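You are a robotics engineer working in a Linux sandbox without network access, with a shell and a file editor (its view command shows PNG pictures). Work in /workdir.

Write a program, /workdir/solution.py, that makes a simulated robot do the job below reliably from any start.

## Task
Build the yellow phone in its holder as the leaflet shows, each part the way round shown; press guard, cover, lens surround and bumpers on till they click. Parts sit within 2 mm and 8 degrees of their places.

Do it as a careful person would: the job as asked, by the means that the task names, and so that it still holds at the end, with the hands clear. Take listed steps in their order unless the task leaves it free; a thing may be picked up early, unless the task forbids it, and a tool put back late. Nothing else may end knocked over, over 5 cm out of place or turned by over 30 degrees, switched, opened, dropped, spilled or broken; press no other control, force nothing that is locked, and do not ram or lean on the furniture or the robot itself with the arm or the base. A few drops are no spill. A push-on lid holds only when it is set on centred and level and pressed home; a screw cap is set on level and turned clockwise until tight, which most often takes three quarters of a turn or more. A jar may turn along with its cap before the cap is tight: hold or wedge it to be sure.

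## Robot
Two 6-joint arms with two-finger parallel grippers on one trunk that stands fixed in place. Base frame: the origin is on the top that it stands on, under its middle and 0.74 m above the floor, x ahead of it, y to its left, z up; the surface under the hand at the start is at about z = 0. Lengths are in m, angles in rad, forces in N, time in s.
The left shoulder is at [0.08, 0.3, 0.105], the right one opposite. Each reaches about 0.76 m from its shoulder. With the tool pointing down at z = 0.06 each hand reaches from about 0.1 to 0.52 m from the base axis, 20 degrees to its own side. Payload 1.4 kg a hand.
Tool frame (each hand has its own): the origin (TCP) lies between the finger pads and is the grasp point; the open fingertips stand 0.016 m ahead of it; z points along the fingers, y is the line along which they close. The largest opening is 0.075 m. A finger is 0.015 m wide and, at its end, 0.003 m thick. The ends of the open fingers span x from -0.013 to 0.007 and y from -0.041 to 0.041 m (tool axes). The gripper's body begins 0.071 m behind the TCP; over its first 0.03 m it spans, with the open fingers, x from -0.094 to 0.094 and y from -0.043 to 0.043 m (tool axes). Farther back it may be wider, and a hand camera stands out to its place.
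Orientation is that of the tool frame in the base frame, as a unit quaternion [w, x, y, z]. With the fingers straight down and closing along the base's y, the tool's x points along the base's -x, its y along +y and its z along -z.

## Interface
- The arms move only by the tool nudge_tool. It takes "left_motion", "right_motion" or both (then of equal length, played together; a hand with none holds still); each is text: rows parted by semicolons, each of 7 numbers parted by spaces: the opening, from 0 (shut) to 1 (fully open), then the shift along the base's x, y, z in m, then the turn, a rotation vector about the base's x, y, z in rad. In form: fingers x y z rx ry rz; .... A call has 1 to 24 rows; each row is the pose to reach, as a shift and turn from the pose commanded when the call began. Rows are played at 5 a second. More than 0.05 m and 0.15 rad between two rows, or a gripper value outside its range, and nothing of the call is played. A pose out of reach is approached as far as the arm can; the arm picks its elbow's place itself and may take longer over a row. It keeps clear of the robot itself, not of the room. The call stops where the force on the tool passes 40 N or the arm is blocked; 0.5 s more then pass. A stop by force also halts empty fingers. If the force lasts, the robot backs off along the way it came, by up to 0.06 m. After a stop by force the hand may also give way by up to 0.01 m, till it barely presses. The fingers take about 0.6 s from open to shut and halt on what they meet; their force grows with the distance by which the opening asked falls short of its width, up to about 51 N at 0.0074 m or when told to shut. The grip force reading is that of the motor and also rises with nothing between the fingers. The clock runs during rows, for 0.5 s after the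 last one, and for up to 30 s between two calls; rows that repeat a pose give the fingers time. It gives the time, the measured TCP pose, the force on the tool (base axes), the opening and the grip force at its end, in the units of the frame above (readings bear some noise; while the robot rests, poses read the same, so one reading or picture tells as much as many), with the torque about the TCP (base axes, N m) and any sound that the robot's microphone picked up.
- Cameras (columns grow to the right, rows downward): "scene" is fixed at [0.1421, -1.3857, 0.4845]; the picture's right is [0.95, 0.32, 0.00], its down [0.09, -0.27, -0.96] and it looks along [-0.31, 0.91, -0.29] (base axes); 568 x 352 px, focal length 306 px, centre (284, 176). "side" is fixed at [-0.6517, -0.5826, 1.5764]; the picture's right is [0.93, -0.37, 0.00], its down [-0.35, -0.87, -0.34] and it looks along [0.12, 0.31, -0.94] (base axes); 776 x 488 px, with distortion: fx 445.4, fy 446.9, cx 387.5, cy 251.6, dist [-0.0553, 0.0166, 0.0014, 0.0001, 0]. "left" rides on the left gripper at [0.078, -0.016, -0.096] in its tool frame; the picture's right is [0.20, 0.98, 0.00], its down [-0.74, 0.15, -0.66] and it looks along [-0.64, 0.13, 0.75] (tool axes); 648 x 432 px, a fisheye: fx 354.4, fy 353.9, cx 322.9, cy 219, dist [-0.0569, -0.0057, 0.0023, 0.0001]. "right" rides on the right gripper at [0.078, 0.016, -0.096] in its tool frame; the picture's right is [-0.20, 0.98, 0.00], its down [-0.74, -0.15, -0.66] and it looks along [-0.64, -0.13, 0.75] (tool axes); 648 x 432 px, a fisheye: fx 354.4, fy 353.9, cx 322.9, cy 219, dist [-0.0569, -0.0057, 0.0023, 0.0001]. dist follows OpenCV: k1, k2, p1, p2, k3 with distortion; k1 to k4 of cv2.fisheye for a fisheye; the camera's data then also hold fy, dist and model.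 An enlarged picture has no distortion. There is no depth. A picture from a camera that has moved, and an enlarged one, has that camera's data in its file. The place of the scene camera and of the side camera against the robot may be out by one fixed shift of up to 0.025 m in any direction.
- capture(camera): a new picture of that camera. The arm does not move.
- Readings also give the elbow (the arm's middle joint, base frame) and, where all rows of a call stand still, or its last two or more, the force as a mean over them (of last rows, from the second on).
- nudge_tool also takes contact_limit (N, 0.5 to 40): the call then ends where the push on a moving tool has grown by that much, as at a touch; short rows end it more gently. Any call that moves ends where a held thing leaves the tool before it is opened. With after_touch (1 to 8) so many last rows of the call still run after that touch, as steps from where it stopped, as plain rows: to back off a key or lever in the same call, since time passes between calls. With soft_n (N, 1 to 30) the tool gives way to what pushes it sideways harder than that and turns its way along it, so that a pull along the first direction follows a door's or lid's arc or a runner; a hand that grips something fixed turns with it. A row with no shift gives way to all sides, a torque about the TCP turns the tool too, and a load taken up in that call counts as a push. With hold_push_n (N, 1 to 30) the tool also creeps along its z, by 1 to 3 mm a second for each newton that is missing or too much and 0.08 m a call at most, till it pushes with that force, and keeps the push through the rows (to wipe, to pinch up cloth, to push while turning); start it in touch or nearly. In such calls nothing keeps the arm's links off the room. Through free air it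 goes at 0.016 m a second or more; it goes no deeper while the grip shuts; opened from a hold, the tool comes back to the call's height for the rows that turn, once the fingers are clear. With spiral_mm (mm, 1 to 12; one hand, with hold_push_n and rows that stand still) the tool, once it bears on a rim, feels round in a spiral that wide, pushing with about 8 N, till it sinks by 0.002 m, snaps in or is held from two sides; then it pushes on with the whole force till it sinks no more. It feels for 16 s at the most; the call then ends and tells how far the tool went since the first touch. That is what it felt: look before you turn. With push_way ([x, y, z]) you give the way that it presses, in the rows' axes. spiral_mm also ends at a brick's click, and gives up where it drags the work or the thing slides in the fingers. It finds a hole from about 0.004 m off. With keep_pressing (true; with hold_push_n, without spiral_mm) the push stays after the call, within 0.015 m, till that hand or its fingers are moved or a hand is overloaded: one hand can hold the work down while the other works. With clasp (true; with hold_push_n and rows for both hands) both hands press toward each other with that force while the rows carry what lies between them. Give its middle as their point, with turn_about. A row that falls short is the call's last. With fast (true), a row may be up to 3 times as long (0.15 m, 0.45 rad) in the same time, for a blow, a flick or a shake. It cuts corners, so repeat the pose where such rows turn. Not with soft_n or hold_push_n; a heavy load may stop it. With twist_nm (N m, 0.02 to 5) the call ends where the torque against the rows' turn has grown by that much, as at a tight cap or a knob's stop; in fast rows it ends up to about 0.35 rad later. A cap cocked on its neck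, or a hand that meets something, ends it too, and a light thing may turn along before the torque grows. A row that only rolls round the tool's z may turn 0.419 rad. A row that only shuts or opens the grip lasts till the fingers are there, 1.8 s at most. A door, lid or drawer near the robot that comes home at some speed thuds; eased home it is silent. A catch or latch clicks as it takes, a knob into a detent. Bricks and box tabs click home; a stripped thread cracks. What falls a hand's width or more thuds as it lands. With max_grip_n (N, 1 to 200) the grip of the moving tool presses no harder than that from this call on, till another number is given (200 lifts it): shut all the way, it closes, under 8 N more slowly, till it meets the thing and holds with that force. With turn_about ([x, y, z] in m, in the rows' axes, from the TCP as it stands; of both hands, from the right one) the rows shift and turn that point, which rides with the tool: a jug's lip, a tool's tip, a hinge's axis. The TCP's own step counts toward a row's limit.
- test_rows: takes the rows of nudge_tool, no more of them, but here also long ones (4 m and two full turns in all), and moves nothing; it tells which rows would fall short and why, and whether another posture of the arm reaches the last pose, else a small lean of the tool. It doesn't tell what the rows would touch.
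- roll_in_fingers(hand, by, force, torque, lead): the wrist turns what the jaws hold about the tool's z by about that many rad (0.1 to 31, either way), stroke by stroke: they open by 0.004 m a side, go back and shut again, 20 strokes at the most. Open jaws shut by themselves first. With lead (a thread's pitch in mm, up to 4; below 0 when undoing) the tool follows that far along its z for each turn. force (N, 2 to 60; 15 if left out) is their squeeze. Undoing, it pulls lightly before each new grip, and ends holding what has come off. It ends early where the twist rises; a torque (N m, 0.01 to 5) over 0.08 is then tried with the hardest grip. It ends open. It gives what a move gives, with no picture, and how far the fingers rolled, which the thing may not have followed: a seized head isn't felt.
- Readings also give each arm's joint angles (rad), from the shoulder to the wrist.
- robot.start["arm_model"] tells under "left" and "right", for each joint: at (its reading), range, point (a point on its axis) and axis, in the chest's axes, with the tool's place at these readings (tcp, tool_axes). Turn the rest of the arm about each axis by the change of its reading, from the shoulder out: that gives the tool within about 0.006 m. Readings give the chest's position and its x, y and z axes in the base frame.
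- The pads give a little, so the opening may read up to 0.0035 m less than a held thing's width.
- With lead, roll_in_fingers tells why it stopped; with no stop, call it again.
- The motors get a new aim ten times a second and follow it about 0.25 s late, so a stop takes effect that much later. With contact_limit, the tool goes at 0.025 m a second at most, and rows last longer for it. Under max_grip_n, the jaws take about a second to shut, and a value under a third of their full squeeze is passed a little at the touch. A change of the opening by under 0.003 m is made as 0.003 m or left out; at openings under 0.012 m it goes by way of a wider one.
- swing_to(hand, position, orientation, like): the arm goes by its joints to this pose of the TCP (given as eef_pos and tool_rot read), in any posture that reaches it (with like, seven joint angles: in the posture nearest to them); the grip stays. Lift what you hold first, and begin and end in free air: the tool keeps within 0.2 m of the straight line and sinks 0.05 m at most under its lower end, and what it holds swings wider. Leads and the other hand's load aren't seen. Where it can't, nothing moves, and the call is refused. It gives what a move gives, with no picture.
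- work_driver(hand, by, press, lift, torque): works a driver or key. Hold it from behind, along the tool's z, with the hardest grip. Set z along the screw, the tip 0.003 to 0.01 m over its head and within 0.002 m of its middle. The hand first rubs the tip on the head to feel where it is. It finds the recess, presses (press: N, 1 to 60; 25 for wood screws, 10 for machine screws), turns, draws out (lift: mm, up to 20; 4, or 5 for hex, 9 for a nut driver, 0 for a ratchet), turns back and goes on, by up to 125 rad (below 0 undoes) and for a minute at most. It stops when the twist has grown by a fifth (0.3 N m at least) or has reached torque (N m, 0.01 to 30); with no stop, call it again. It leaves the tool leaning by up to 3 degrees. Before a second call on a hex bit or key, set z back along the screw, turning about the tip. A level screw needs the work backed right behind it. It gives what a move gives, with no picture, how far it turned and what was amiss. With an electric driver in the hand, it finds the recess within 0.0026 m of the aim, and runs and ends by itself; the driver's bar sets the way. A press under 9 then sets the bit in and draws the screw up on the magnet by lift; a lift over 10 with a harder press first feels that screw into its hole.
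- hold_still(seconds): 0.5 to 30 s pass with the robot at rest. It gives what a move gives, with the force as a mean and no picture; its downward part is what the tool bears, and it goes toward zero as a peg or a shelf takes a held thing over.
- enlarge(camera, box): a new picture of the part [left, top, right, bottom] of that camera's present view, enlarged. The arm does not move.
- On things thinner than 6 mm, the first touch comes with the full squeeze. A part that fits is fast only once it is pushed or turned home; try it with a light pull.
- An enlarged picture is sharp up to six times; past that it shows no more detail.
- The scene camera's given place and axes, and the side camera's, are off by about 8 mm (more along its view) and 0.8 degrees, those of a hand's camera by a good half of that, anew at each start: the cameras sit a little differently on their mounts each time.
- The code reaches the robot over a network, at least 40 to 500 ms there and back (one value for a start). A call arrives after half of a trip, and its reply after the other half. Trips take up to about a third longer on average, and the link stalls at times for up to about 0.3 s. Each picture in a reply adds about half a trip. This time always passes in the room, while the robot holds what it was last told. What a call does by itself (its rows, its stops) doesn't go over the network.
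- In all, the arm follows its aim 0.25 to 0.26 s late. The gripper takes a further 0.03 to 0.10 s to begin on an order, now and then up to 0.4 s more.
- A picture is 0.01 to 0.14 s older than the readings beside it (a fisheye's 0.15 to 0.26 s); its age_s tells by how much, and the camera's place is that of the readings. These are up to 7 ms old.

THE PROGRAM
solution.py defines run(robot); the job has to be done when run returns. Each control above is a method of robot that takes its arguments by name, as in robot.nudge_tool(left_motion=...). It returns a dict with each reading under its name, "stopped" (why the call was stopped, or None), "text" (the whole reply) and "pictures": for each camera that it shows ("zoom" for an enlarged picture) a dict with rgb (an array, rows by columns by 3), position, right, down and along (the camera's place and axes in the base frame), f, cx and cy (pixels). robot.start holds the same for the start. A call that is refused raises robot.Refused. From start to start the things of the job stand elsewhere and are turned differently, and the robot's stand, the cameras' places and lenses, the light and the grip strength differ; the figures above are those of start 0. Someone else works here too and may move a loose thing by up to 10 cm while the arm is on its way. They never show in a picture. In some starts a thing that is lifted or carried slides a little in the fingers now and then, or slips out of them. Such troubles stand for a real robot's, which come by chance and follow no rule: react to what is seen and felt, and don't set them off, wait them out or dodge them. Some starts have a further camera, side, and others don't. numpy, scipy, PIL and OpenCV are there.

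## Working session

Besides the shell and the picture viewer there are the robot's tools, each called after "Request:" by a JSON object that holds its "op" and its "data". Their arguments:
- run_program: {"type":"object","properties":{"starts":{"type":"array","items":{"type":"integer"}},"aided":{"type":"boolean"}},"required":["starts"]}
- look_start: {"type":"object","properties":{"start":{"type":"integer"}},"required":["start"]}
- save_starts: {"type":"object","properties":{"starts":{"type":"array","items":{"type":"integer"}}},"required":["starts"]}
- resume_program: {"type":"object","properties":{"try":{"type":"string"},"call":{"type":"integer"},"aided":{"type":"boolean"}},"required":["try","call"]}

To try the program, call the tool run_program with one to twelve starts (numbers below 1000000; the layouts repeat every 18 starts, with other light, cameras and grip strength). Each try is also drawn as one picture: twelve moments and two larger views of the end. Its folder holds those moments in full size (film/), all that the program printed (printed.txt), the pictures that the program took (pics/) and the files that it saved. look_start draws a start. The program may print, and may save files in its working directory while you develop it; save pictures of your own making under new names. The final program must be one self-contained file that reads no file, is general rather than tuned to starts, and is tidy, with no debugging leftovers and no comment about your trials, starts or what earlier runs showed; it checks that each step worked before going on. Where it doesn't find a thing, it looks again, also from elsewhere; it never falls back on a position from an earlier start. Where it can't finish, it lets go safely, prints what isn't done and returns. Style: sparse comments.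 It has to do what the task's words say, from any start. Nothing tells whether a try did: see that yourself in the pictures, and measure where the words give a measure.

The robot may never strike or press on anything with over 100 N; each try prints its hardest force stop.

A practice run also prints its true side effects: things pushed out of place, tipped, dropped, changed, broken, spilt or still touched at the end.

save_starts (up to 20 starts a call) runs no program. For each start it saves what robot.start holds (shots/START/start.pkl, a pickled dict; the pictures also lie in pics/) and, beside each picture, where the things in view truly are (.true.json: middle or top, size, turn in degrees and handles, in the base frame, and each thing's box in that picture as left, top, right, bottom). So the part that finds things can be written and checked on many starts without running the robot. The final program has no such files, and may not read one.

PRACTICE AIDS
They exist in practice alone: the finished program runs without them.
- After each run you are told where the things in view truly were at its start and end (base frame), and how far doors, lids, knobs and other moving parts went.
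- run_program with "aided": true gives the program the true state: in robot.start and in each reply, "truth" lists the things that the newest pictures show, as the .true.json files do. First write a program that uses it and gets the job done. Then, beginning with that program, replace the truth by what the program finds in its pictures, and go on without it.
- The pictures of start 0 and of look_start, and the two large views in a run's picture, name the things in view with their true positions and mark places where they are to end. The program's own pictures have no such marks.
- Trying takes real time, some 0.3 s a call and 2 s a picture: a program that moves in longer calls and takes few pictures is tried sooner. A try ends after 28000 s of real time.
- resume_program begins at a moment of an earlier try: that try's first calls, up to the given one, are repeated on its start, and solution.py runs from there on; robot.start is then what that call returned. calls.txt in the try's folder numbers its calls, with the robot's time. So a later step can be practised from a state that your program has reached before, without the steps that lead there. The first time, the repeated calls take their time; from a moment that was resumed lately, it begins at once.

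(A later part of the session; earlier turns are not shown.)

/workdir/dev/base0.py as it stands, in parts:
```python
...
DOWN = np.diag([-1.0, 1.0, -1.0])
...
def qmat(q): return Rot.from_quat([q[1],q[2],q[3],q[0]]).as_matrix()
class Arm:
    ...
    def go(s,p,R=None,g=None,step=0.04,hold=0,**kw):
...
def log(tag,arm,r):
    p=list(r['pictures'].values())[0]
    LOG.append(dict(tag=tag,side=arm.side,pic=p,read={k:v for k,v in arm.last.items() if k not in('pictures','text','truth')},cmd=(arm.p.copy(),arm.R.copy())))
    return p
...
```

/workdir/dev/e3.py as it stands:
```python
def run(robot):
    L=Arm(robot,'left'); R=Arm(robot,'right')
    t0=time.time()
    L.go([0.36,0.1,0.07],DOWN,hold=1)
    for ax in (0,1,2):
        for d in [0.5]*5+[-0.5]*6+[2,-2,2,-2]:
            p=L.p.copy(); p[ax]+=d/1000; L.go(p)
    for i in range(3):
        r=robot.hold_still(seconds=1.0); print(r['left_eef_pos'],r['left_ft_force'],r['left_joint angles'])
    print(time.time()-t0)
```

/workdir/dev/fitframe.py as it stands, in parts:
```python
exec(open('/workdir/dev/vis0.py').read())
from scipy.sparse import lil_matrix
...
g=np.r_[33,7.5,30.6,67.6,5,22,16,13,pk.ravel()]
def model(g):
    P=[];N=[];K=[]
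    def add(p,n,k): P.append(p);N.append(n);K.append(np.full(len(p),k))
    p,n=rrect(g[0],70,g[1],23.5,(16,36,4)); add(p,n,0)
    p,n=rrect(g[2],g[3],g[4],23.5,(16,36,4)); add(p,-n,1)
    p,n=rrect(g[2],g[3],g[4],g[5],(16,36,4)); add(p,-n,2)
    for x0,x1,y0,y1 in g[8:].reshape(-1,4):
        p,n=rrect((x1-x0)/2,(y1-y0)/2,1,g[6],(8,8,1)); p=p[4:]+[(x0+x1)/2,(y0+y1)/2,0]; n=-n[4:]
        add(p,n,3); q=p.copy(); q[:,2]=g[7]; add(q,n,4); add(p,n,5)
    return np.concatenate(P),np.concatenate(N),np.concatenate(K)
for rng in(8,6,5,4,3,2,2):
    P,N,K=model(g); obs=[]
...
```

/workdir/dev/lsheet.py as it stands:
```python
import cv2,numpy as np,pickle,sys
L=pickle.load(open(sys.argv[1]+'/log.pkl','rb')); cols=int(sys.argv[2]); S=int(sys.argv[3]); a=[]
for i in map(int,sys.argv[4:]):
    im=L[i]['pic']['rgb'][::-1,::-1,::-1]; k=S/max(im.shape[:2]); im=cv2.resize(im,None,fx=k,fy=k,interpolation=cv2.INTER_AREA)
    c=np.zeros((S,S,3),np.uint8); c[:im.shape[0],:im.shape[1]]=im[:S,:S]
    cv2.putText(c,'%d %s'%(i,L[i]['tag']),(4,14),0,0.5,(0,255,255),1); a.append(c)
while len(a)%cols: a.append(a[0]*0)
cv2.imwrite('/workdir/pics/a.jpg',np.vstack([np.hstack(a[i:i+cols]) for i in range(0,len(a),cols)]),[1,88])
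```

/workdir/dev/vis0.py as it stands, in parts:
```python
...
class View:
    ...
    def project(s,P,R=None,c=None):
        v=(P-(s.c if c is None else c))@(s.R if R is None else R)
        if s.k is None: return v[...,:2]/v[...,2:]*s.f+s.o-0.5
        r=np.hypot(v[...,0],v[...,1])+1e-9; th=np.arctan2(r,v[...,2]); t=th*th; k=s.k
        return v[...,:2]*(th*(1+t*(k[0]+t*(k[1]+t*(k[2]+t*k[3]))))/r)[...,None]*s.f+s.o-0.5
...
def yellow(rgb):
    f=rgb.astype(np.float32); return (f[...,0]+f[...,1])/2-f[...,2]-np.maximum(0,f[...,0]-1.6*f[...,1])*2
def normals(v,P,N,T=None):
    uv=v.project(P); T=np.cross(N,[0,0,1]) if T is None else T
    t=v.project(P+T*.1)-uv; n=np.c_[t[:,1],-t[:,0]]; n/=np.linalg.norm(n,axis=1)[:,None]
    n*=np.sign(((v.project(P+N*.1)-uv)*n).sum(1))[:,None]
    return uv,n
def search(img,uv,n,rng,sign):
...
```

View /workdir/pics/a.jpg

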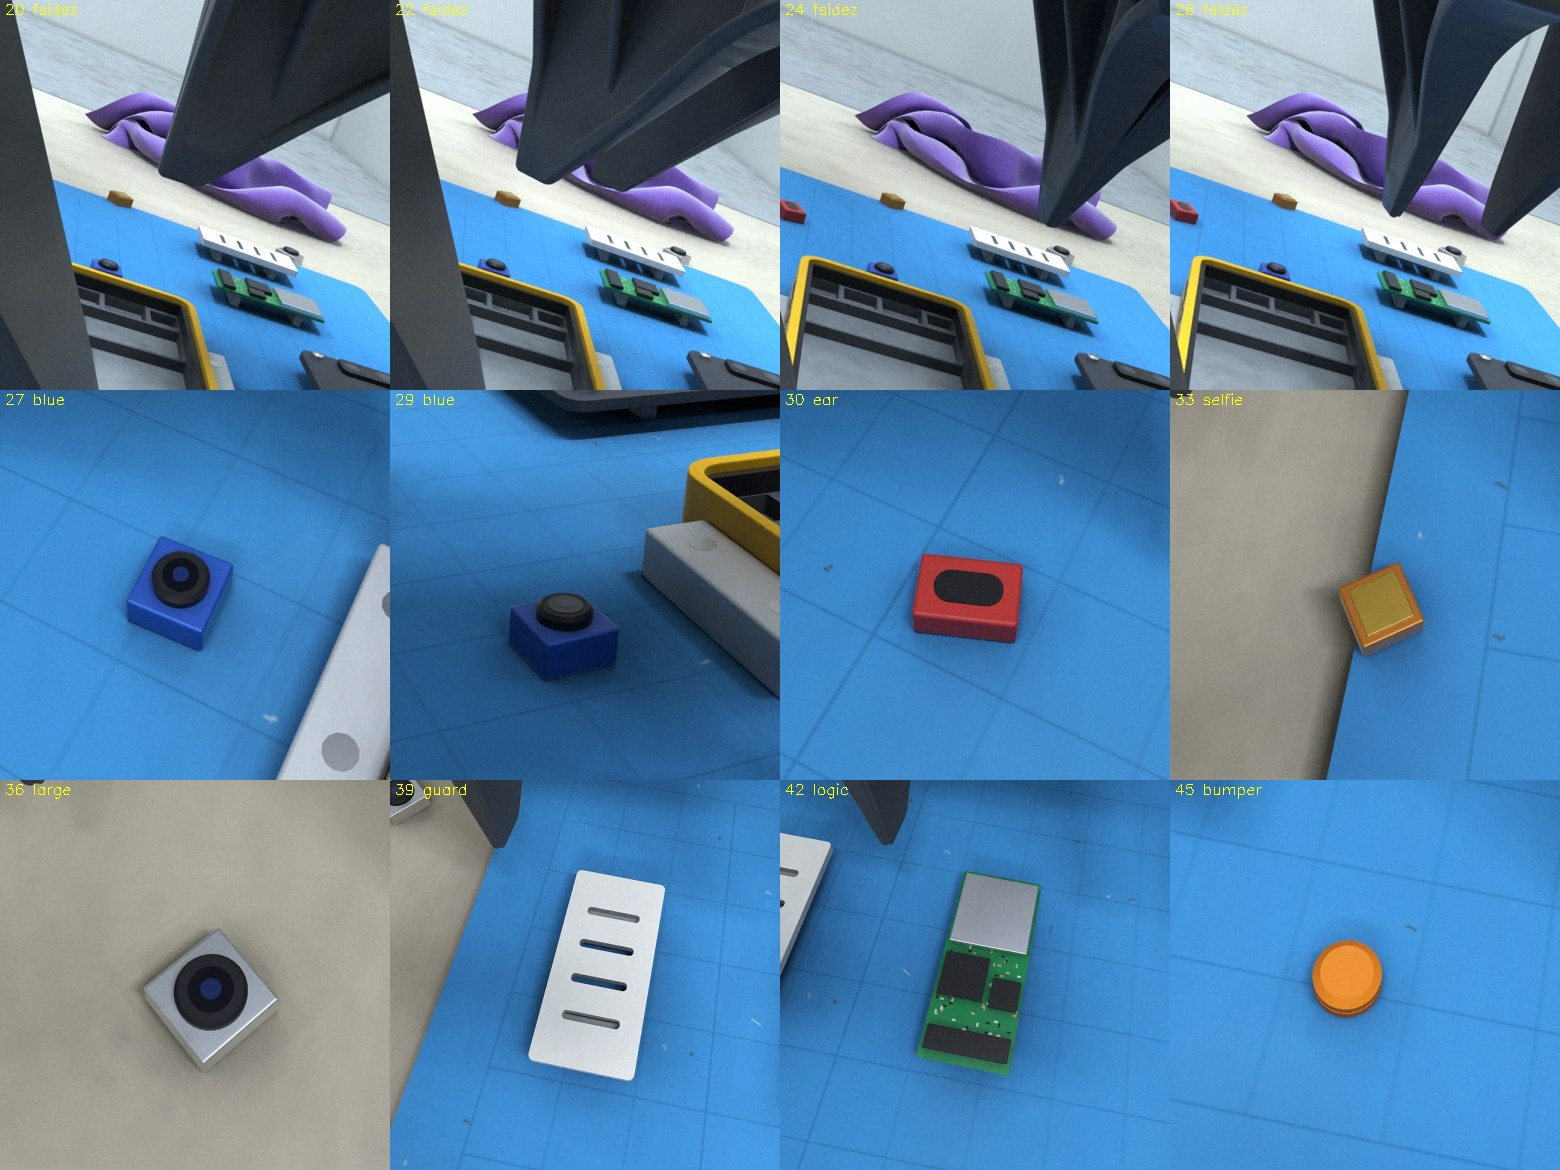

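```bash
cd /workdir && cat > /tmp/b1.py <<'EOF'
src=open('/workdir/dev/fitframe.py').read()
exec(open('/workdir/dev/base0.py').read()); exec(open('/workdir/dev/vis0.py').read())
exec(src[src.index('def model'):src.index('for rng in')])
pk=[(22.27,56.95,10.6,10.6),(7.27,56.95,15.6,15.6),(-8.75,56.95,12.6,12.6),(-22.21,56.95,10.6,15.6),(0,34.43,55.2,25.6),(0,-10.55,55.2,60.6)]
g=np.r_[33,8.1,30.03,67.36,5.67,21.7,17.2,13.3,np.ravel([[x-a/2,x+a/2,y-b/2,y+b/2] for x,y,a,b in pk])]
P,N,K=model(g)
L=pickle.load(open('/workdir/runs/008_start1/log.pkl','rb'))
Q0=Rot.from_rotvec(np.radians([-0.2,-2.75,-1.64])).as_matrix(); base=None
for l in L[:19]:
    v=View(l['pic']); R0,c0=v.R.copy(),v.c.copy(); v.R=Q0@v.R; v.c=v.c+[-2.9-270,0.5-40,-3.3]
    v.Y=cv2.GaussianBlur(yellow(v.rgb),(0,0),0.7); v.G=cv2.GaussianBlur(v.rgb.astype(np.float32).mean(2),(0,0),0.7)
    for rng in(14,8,5,3,2):
        d=v.c-P; face=(d*N).sum(1)/d[:,2]
        ok=np.where(np.isin(K,(0,1,3)),face<-0.03,face>np.where(K==2,.25,.2))
        for z,hx,hy in((22,28.2,65.2),(23.5,30,67)):
            q=P+d*((z-P[:,2])/d[:,2])[:,None]; ok&=(K<3)|((abs(q[:,0])<hx)&(abs(q[:,1])<hy))
        uv,n=normals(v,P,N); d1,g1=search(v.Y,uv,n,rng,-1); d2,g2=search(v.G,uv,n,rng,np.where(K==5,-1,1))
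        dd=np.where(K<3,d1,d2); ok&=np.where(K<3,g1>15,g2>np.where(K==5,4,10)); t=uv+n*dd[:,None]
        def ps(x):
            Q=Rot.from_rotvec(x[:3]/100).as_matrix(); return Q@v.R,Q@v.c+x[3:]
        r=least_squares(lambda x:((v.project(P[ok],*ps(x))-t[ok])*n[ok]).sum(1),np.zeros(6),loss='cauchy',f_scale=max(.4,rng/4)); v.R,v.c=ps(r.x)
    tip=np.array([0,-24,137.])
    a=v.c+v.R@tip; b=c0+R0@tip; e=np.array(l['read']['left_eef_pos'])*1000
    if base is None: base=(a,b,e,l['cmd'][0])
    print(((l['cmd'][0]-base[3])*1000).round(1),'read',(e-base[2]).round(1),'camread',(b-base[1]).round(2),'true-read',(a-base[0]-Q0@(b-base[1])).round(2),np.degrees(Rot.from_matrix(v.R@R0.T).as_rotvec()).round(2),np.median(abs(r.fun)).round(2))
EOF
python3 /tmp/b1.py
cat > dev/e6.py <<'EOF'
def run(robot):
    L=Arm(robot,'left'); rng=np.random.default_rng(0)
    p0=np.array([0.33,0.06,0.07]); L.go(p0+[0,0,0.02],DOWN); L.go(p0)
    import io,contextlib
    def play(pts):
        rows=[[1,*(np.array(p)-L.p),*w] for p,w in pts]
        r=robot.nudge_tool(left_motion=';'.join(' '.join('%.5f'%v for v in x) for x in rows)); L.p=np.array(pts[-1][0])
        return (np.array(r['left_eef_pos'])-L.p)*1000,np.degrees(Rot.from_matrix(qmat(r['left_tool_rot'])@DOWN.T).as_rotvec())
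    Z=np.zeros(3)
    for name in('plain','hold6','above','dither8','dither14','circle'):
        E=[]
        for i in range(8):
            t=p0+rng.uniform(-2,2,3)/1000
            if name=='plain': pts=[(t,Z)]
            if name=='hold6': pts=[(t,Z)]*7
            if name=='above': pts=[(t+np.array([3,3,5])/1000,Z)]*2+[(t+np.array([3,3,5])/1000*k,Z) for k in(.66,.33,0,0)]
            if name=='dither8': pts=[(t+np.array([1,0.2,0.6])/1000*a*(-1)**k,Z) for k,a in enumerate(np.linspace(5,0,9))]
            if name=='dither14': pts=[(t+np.array([1,0.2,0.6])/1000*a*(-1)**(k//2),Z) for k,a in enumerate(np.linspace(4,0,16))]
            if name=='circle': pts=[(t+np.array([np.cos(k*1.57),np.sin(k*1.57),0.6*np.cos(k*1.57+1)])/1000*a,Z) for k,a in enumerate(np.linspace(4,0,16))]
            e,w=play(pts); E.append(np.r_[e,w])
        print(name,'mean',np.mean(E,0).round(2),'std',np.std(E,0).round(2))
EOF
cat dev/base0.py dev/e6.py > solution.py
```

```text
[0. 0. 0.] read [0. 0. 0.] camread [0. 0. 0.] true-read [0. 0. 0.] [-0.35 -2.64 -1.81] 0.11
[2. 0. 0.] read [ 0.4  0.5 -0.4] camread [ 0.49  0.42 -0.4 ] true-read [-0.51 -0.26 -0.08] [-0.34 -2.66 -1.9 ] 0.12
[4. 0. 0.] read [ 2.2  0.8 -0.5] camread [ 2.6   0.85 -0.74] true-read [-0.72 -0.33  0.06] [-0.3  -2.64 -1.87] 0.1
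[2. 0. 0.] read [ 1.2  0.9 -1.2] camread [ 1.43  0.91 -1.33] true-read [-0.23  0.16 -0.01] [-0.29 -2.62 -1.8 ] 0.12
[0. 0. 0.] read [-1.1  1.7 -2.1] camread [-1.1   1.73 -2.39] true-read [0.34 0.65 0.1 ] [-0.28 -2.62 -1.7 ] 0.1
[-2.  0.  0.] read [-2.2  2.3 -1.9] camread [-2.23  2.41 -1.96] true-read [ 0.34  0.45 -0.  ] [-0.29 -2.64 -1.67] 0.12
[0. 0. 0.] read [-1.7  2.6 -2. ] camread [-1.49  2.43 -2.13] true-read [-0.28  0.34  0.24] [-0.29 -2.64 -1.76] 0.12
[0. 2. 0.] read [-1.3  3.1 -2. ] camread [-1.08  2.97 -2.12] true-read [-0.69 -0.1   0.24] [-0.3  -2.62 -1.88] 0.12
[0. 4. 0.] read [-0.8  4.5 -1.9] camread [-0.83  4.68 -2.1 ] true-read [-0.71 -0.49  0.05] [-0.28 -2.65 -1.89] 0.11
[0. 2. 0.] read [-1.4  4.  -1.9] camread [-1.22  4.08 -2.  ] true-read [-0.26  0.05  0.01] [-0.29 -2.67 -1.78] 0.12
[0. 0. 0.] read [-0.8  2.5 -0.9] camread [-0.71  2.57 -0.9 ] true-read [ 0.42  0.46 -0.14] [-0.29 -2.68 -1.67] 0.11
[ 0. -2.  0.] read [-0.6 -0.2 -0.4] camread [-0.37 -0.26 -0.79] true-read [0.4  0.59 0.29] [-0.32 -2.66 -1.69] 0.11
[0. 0. 0.] read [-0.1  0.7 -0.3] camread [ 0.12  0.61 -0.53] true-read [-0.3  -0.05  0.02] [-0.31 -2.68 -1.8 ] 0.11
[0. 0. 3.] read [-1.2  1.9  0.4] camread [-1.34  1.44  0.11] true-read [-0.04  0.12  0.02] [-0.32 -2.65 -1.83] 0.11
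[0. 0. 6.] read [-1.7  1.9  2.1] camread [-1.86  1.85  2.25] true-read [ 0.19  0.01 -0.18] [-0.3  -2.63 -1.8 ] 0.11
[0. 0. 3.] read [-0.6  1.2  1.4] camread [-0.63  1.06  1.3 ] true-read [-0.08  0.01  0.03] [-0.29 -2.62 -1.82] 0.1
[0. 0. 0.] read [-0.9  1.  -0.7] camread [-0.74  0.64 -0.71] true-read [ 0.    0.38 -0.07] [-0.28 -2.63 -1.77] 0.12
[ 0.  0. -3.] read [-1.1  0.9 -2.7] camread [-0.53  1.16 -2.75] true-read [-0.48  0.08 -0.04] [-0.3  -2.64 -1.83] 0.1
[0. 0. 0.] read [-1.3  1.7 -2.1] camread [-1.42  1.6  -2.3 ] true-read [-0.07  0.05  0.08] [-0.31 -2.66 -1.8 ] 0.11
```

Request:
{"op": "run_program", "data": {"starts": [0,1,2]}}

```text
start 0: the program ran to its end; ended at 118 s after 50 calls; force stops 0; side effects: none; picture: runs/009_start0/film.png
truly, at the start (base frame, m): large camera module middle [0.479, 0.233, 0.013], turned 152.0 degrees; blue camera module middle [0.427, 0.002, 0.013], turned 84.0 degrees; selfie camera module middle [0.53, 0.277, 0.003], turned -36.0 degrees; red earpiece middle [0.319, 0.161, 0.012], turned 174.0 degrees; vibration motor middle [0.291, 0.067, 0.012], turned -114.0 degrees; black loudspeaker middle [0.534, -0.156, 0.013], turned -79.0 degrees; green port board middle [0.365, -0.18, 0.018], turned -90.0 degrees; green logic board middle [0.45, 0.125, 0.018], turned -90.0 degrees; orange-banded battery middle [0.432, -0.13, 0.013], turned 103.0 degrees; white board guard middle [0.45, 0.195, 0.018], turned -90.0 degrees; ribbed back cover middle [0.48, -0.01, 0.019], turned -90.0 degrees; silver lens surround middle [0.465, -0.225, 0.018], turned -90.0 degrees; orange corner bumper middle [0.257, -0.075, 0.012], turned 71.0 degrees; orange corner bumper middle [0.245, -0.223, 0.012], turned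 120.0 degrees; orange corner bumper middle [0.238, -0.299, 0.003], turned -180.0 degrees; yellow polishing cloth middle [0.458, -0.439, 0.016], its own corners [[0.453, -0.442, 0.001], [0.412, -0.531, 0.002], [0.473, -0.547, 0.009], [0.538, -0.322, 0.003]], 36% lying open
truly, at the end (base frame, m): large camera module middle [0.479, 0.233, 0.013], turned 152.0 degrees; blue camera module middle [0.427, 0.002, 0.013], turned 84.0 degrees; selfie camera module middle [0.53, 0.277, 0.003], turned -36.0 degrees; red earpiece middle [0.319, 0.161, 0.012], turned 174.0 degrees; vibration motor middle [0.291, 0.067, 0.012], turned -114.0 degrees; black loudspeaker middle [0.534, -0.156, 0.013], turned -79.0 degrees; green port board middle [0.365, -0.18, 0.018], turned -90.0 degrees; green logic board middle [0.45, 0.125, 0.018], turned -90.0 degrees; orange-banded battery middle [0.432, -0.13, 0.013], turned 103.0 degrees; white board guard middle [0.45, 0.195, 0.018], turned -90.0 degrees; ribbed back cover middle [0.48, -0.01, 0.019], turned -90.0 degrees; silver lens surround middle [0.465, -0.225, 0.018], turned -90.0 degrees; orange corner bumper middle [0.257, -0.075, 0.012], turned 71.0 degrees; orange corner bumper middle [0.245, -0.223, 0.012], turned 120.0 degrees; orange corner bumper middle [0.238, -0.299, 0.003], turned -180.0 degrees; yellow phone frame middle [0.37, -0.01, 0.016], turned -90.0 degrees
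left t 2.0 cmd [0.33 0.06 0.09] err [-1.1  0.   2.4] [-0.3438  0.     -0.2292] F [0.0, 0.2, 0.5] op 0.0751 None []
left t 2.7 cmd [0.33 0.06 0.07] err [-0.8  0.   4.9] [-0.3438 -0.1146 -0.1146] F [2.0, -2.4, 1.1] op 0.0751 None []
plain mean [-0.94  0.04  0.49 -0.14  0.21 -0.19] std [0.95 0.44 2.01 0.16 0.18 0.06]
hold6 mean [ 0.16 -0.78 -0.17 -0.21  0.16 -0.16] std [0.5  0.68 0.78 0.09 0.13 0.06]
above mean [ 0.3   0.65 -0.21 -0.11  0.29 -0.11] std [0.73 0.49 1.21 0.14 0.17 0.  ]
dither8 mean [-0.57  0.08 -0.41 -0.13  0.2  -0.1 ] std [0.42 0.52 0.65 0.09 0.11 0.07]
dither14 mean [-0.51  0.08 -0.62 -0.09  0.24 -0.13] std [0.28 0.58 0.54 0.05 0.07 0.04]
circle mean [-0.63  0.58 -0.99 -0.01  0.29 -0.07] std [0.36 0.4  0.46 0.07 0.06 0.06]

start 1: the program ran to its end; ended at 118 s after 50 calls; force stops 0; side effects: none; picture: runs/009_start1/film.png
truly, at the start (base frame, m): large camera module middle [0.4, 0.332, 0.004], turned -129.0 degrees; blue camera module middle [0.272, 0.146, 0.013], turned -177.0 degrees; selfie camera module middle [0.282, 0.287, 0.012], turned -56.0 degrees; black loudspeaker middle [0.28, -0.092, 0.013], turned 127.0 degrees; green port board middle [0.265, -0.13, 0.018], turned -90.0 degrees; green logic board middle [0.35, 0.175, 0.018], turned -90.0 degrees; orange-banded battery middle [0.405, -0.108, 0.013], turned 104.0 degrees; white board guard middle [0.35, 0.245, 0.018], turned -90.0 degrees; ribbed back cover middle [0.38, 0.04, 0.019], turned -90.0 degrees; silver lens surround middle [0.365, -0.175, 0.018], turned -90.0 degrees; yellow polishing cloth middle [0.358, -0.389, 0.016], its own corners [[0.353, -0.392, 0.001], [0.312, -0.481, 0.002], [0.373, -0.497, 0.009], [0.438, -0.272, 0.003]], 36%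 lying open; purple screen cloth middle [0.367, 0.508, 0.014], its own corners [[0.26, 0.552, 0.009], [0.276, 0.529, 0.001], [0.446, 0.484, 0.001], [0.441, 0.59, 0.001]], 36% lying open; blue work board middle [0.28, 0.04, 0.009], turned -90.0 degrees; yellow phone frame middle [0.27, 0.04, 0.016], turned -90.0 degrees; phone building leaflet middle [0.555, 0.034, 0.133], turned -90.0 degrees
truly, at the end (base frame, m): large camera module middle [0.4, 0.332, 0.004], turned -129.0 degrees; blue camera module middle [0.272, 0.146, 0.013], turned -177.0 degrees; selfie camera module middle [0.282, 0.287, 0.012], turned -56.0 degrees; black loudspeaker middle [0.28, -0.092, 0.013], turned 127.0 degrees; green port board middle [0.265, -0.13, 0.018], turned -90.0 degrees; green logic board middle [0.35, 0.175, 0.018], turned -90.0 degrees; orange-banded battery middle [0.405, -0.108, 0.013], turned 104.0 degrees; white board guard middle [0.35, 0.245, 0.018], turned -90.0 degrees; ribbed back cover middle [0.38, 0.04, 0.019], turned -90.0 degrees; silver lens surround middle [0.365, -0.175, 0.018], turned -90.0 degrees; blue work board middle [0.28, 0.04, 0.009], turned -90.0 degrees; yellow phone frame middle [0.27, 0.04, 0.016], turned -90.0 degrees; yellow polishing cloth middle [0.358, -0.389, 0.016], its own corners [[0.353, -0.392, 0.001], [0.312, -0.481, 0.002], [0.373, -0.497, 0.009], [0.438, -0.272, 0.003]], 36% lying open; phone building leaflet middle [0.555, 0.034, 0.133], turned -90.0 degrees
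left t 2.0 cmd [0.33 0.06 0.09] err [-1.5 -0.3 -0.5] [-0.3438 -0.1146 -0.3438] F [0.6, -0.5, 0.9] op 0.0749 None []
left t 2.8 cmd [0.33 0.06 0.07] err [-0.5 -0.9  1.5] [-0.4584 -0.2292 -0.3438] F [0.1, -0.4, 0.9] op 0.0749 None []
plain mean [-0.96 -0.12 -0.67 -0.26  0.07 -0.24] std [0.71 0.52 1.43 0.08 0.18 0.09]
hold6 mean [-0.55 -0.1   0.49 -0.39 -0.13 -0.2 ] std [0.46 0.55 0.98 0.06 0.09 0.05]
above mean [ 0.3   0.48  0.17 -0.26 -0.01 -0.23] std [0.49 0.13 1.13 0.1  0.17 0.  ]
dither8 mean [-0.5   0.02 -0.28 -0.32 -0.03 -0.2 ] std [0.21 0.19 0.34 0.05 0.08 0.05]
dither14 mean [-0.85  0.29 -0.45 -0.21  0.06 -0.23] std [0.3  0.44 0.53 0.07 0.06 0.06]
circle mean [-0.64  0.29 -0.36 -0.23 -0.03 -0.21] std [0.16 0.2  0.27 0.   0.05 0.04]

start 2: the program ran to its end; ended at 132 s after 50 calls; force stops 0; side effects: none; picture: runs/009_start2/film.png
truly, at the start (base frame, m): large camera module middle [0.538, 0.107, 0.013], turned -72.0 degrees; blue camera module middle [0.442, 0.282, 0.004], turned -109.0 degrees; selfie camera module middle [0.417, 0.133, 0.012], turned -47.0 degrees; black loudspeaker middle [0.365, -0.125, 0.013], turned -90.0 degrees; green port board middle [0.365, -0.18, 0.018], turned -90.0 degrees; green logic board middle [0.45, 0.125, 0.018], turned -90.0 degrees; orange-banded battery middle [0.445, -0.144, 0.013], turned 111.0 degrees; white board guard middle [0.45, 0.195, 0.018], turned -90.0 degrees; ribbed back cover middle [0.48, -0.01, 0.019], turned -90.0 degrees; silver lens surround middle [0.465, -0.225, 0.018], turned -90.0 degrees; orange corner bumper middle [0.329, 0.14, 0.012], turned 42.0 degrees; orange corner bumper middle [0.252, -0.298, 0.003], turned 143.0 degrees; orange corner bumper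 middle [0.288, -0.143, 0.012], turned 71.0 degrees; yellow polishing cloth middle [0.458, -0.439, 0.016], its own corners [[0.453, -0.442, 0.001], [0.412, -0.531, 0.002], [0.473, -0.547, 0.009], [0.538, -0.322, 0.003]], 36% lying open; purple screen cloth middle [0.467, 0.458, 0.014], its own corners [[0.36, 0.502, 0.009], [0.376, 0.479, 0.001], [0.546, 0.434, 0.001], [0.541, 0.54, 0.001]], 36% lying open; grey work board middle [0.42, -0.275, -0.156], turned -90.0 degrees
truly, at the end (base frame, m): large camera module middle [0.538, 0.107, 0.013], turned -72.0 degrees; blue camera module middle [0.442, 0.282, 0.004], turned -109.0 degrees; selfie camera module middle [0.417, 0.133, 0.012], turned -47.0 degrees; black loudspeaker middle [0.365, -0.125, 0.013], turned -90.0 degrees; green port board middle [0.365, -0.18, 0.018], turned -90.0 degrees; green logic board middle [0.45, 0.125, 0.018], turned -90.0 degrees; orange-banded battery middle [0.445, -0.144, 0.013], turned 111.0 degrees; white board guard middle [0.45, 0.195, 0.018], turned -90.0 degrees; ribbed back cover middle [0.48, -0.01, 0.019], turned -90.0 degrees; silver lens surround middle [0.465, -0.225, 0.018], turned -90.0 degrees; orange corner bumper middle [0.329, 0.14, 0.012], turned 42.0 degrees; orange corner bumper middle [0.252, -0.298, 0.003], turned 143.0 degrees; orange corner bumper middle [0.288, -0.143, 0.012], turned 71.0 degrees; yellow phone frame middle [0.37, -0.01, 0.016], turned -90.0 degrees; blue work board middle [0.38, -0.01, 0.009], turned -90.0 degrees; yellow polishing cloth middle [0.458, -0.439, 0.016], its own corners [[0.453, -0.442, 0.001], [0.412, -0.531, 0.002], [0.473, -0.547, 0.009], [0.538, -0.322, 0.003]], 36% lying open
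left t 2.3 cmd [0.33 0.06 0.09] err [-0.6 -0.1  0.9] [-0.1146  0.     -0.1146] F [-3.1, 3.3, -2.3] op 0.075 None []
left t 3.4 cmd [0.33 0.06 0.07] err [0.1 0.3 2.1] [-0.3438 -0.2292  0.1146] F [2.7, -2.3, 0.9] op 0.075 None []
plain mean [-0.35  0.35 -0.4  -0.11  0.   -0.01] std [0.64 0.34 1.63 0.16 0.16 0.04]
hold6 mean [ 0.26  0.02  0.63 -0.23 -0.21  0.  ] std [0.43 0.56 0.97 0.1  0.12 0.  ]
above mean [ 0.7   0.91  0.3  -0.09 -0.01  0.  ] std [0.28 0.42 1.1  0.14 0.17 0.  ]
dither8 mean [-0.17  0.52 -0.08 -0.1  -0.04 -0.03] std [0.22 0.34 0.42 0.04 0.06 0.05]
dither14 mean [-0.14  0.53 -0.25 -0.09 -0.06 -0.03] std [0.31 0.21 0.54 0.08 0.08 0.05]
circle mean [-0.12  0.73 -0.52 -0.1  -0.09 -0.01] std [0.3  0.29 0.41 0.07 0.08 0.04]
```

```bash
cd /workdir
cat > /tmp/g1.py <<'EOF'
exec(open('/workdir/dev/base0.py').read()); exec(open('/workdir/dev/vis0.py').read())
def plane(v,O,a,b,w,h,res):
    A=(np.arange(w*res)/res-w/2); B=(np.arange(h*res)/res-h*0.7)
    uv=v.project(O+A[None,:,None]*a+B[:,None,None]*b).astype(np.float32)
    im=cv2.remap(v.rgb,uv[...,0],uv[...,1],cv2.INTER_CUBIC)[...,::-1]; im=(255*(im/255.)**.6).astype(np.uint8).copy()
    for k in range(0,w*res,5*res): cv2.line(im,(k,0),(k,9999),(0,200,0),1)
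    for k in range(0,h*res,5*res): cv2.line(im,(0,k),(9999,k),(0,200,0),1)
    return im
L=pickle.load(open('/workdir/runs/008_start1/log.pkl','rb')); ims=[]
l=L[20]; v=View(l['pic']); Rt=qmat(l['read']['left_tool_rot']); p=np.array(l['read']['left_eef_pos'])*1000
ims.append(plane(v,p+Rt@[0,0,16],Rt[:,0],Rt[:,2],60,70,8))
L=pickle.load(open('/workdir/runs/007_start1/log.pkl','rb'))
for i,s in((27,'left'),(25,'left')):
    l=L[i]; v=View(l['pic']); Rt=qmat(l['read'][s+'_tool_rot']); p=np.array(l['read'][s+'_eef_pos'])*1000
    ims.append(plane(v,p+Rt@[0,0,16],Rt[:,1],Rt[:,2],60,70,8))
cv2.imwrite('/workdir/pics/a.jpg',np.hstack(ims))
EOF
python3 /tmp/g1.py
```

```text
(no output)
```

View /workdir/pics/a.jpg

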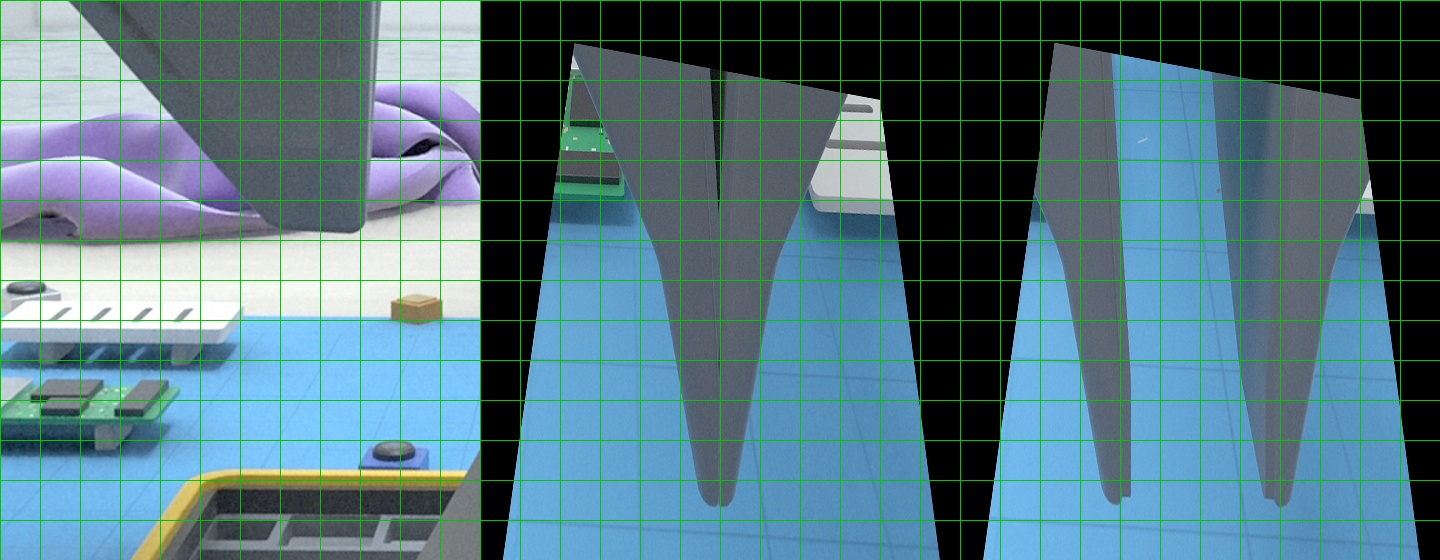

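```bash
cd /workdir
python3 -c "
import cv2,numpy as np
a=[cv2.resize(cv2.imread(f'shots/{s}/pics/000_'+('left' if s%2 else 'right')+'.png')[::-1,::-1][120:],(400,192),interpolation=cv2.INTER_AREA) for s in range(2,18)]
cv2.imwrite('pics/a.jpg',np.vstack([np.hstack(a[i:i+4]) for i in range(0,16,4)]))"
```

```text
(no output)
```

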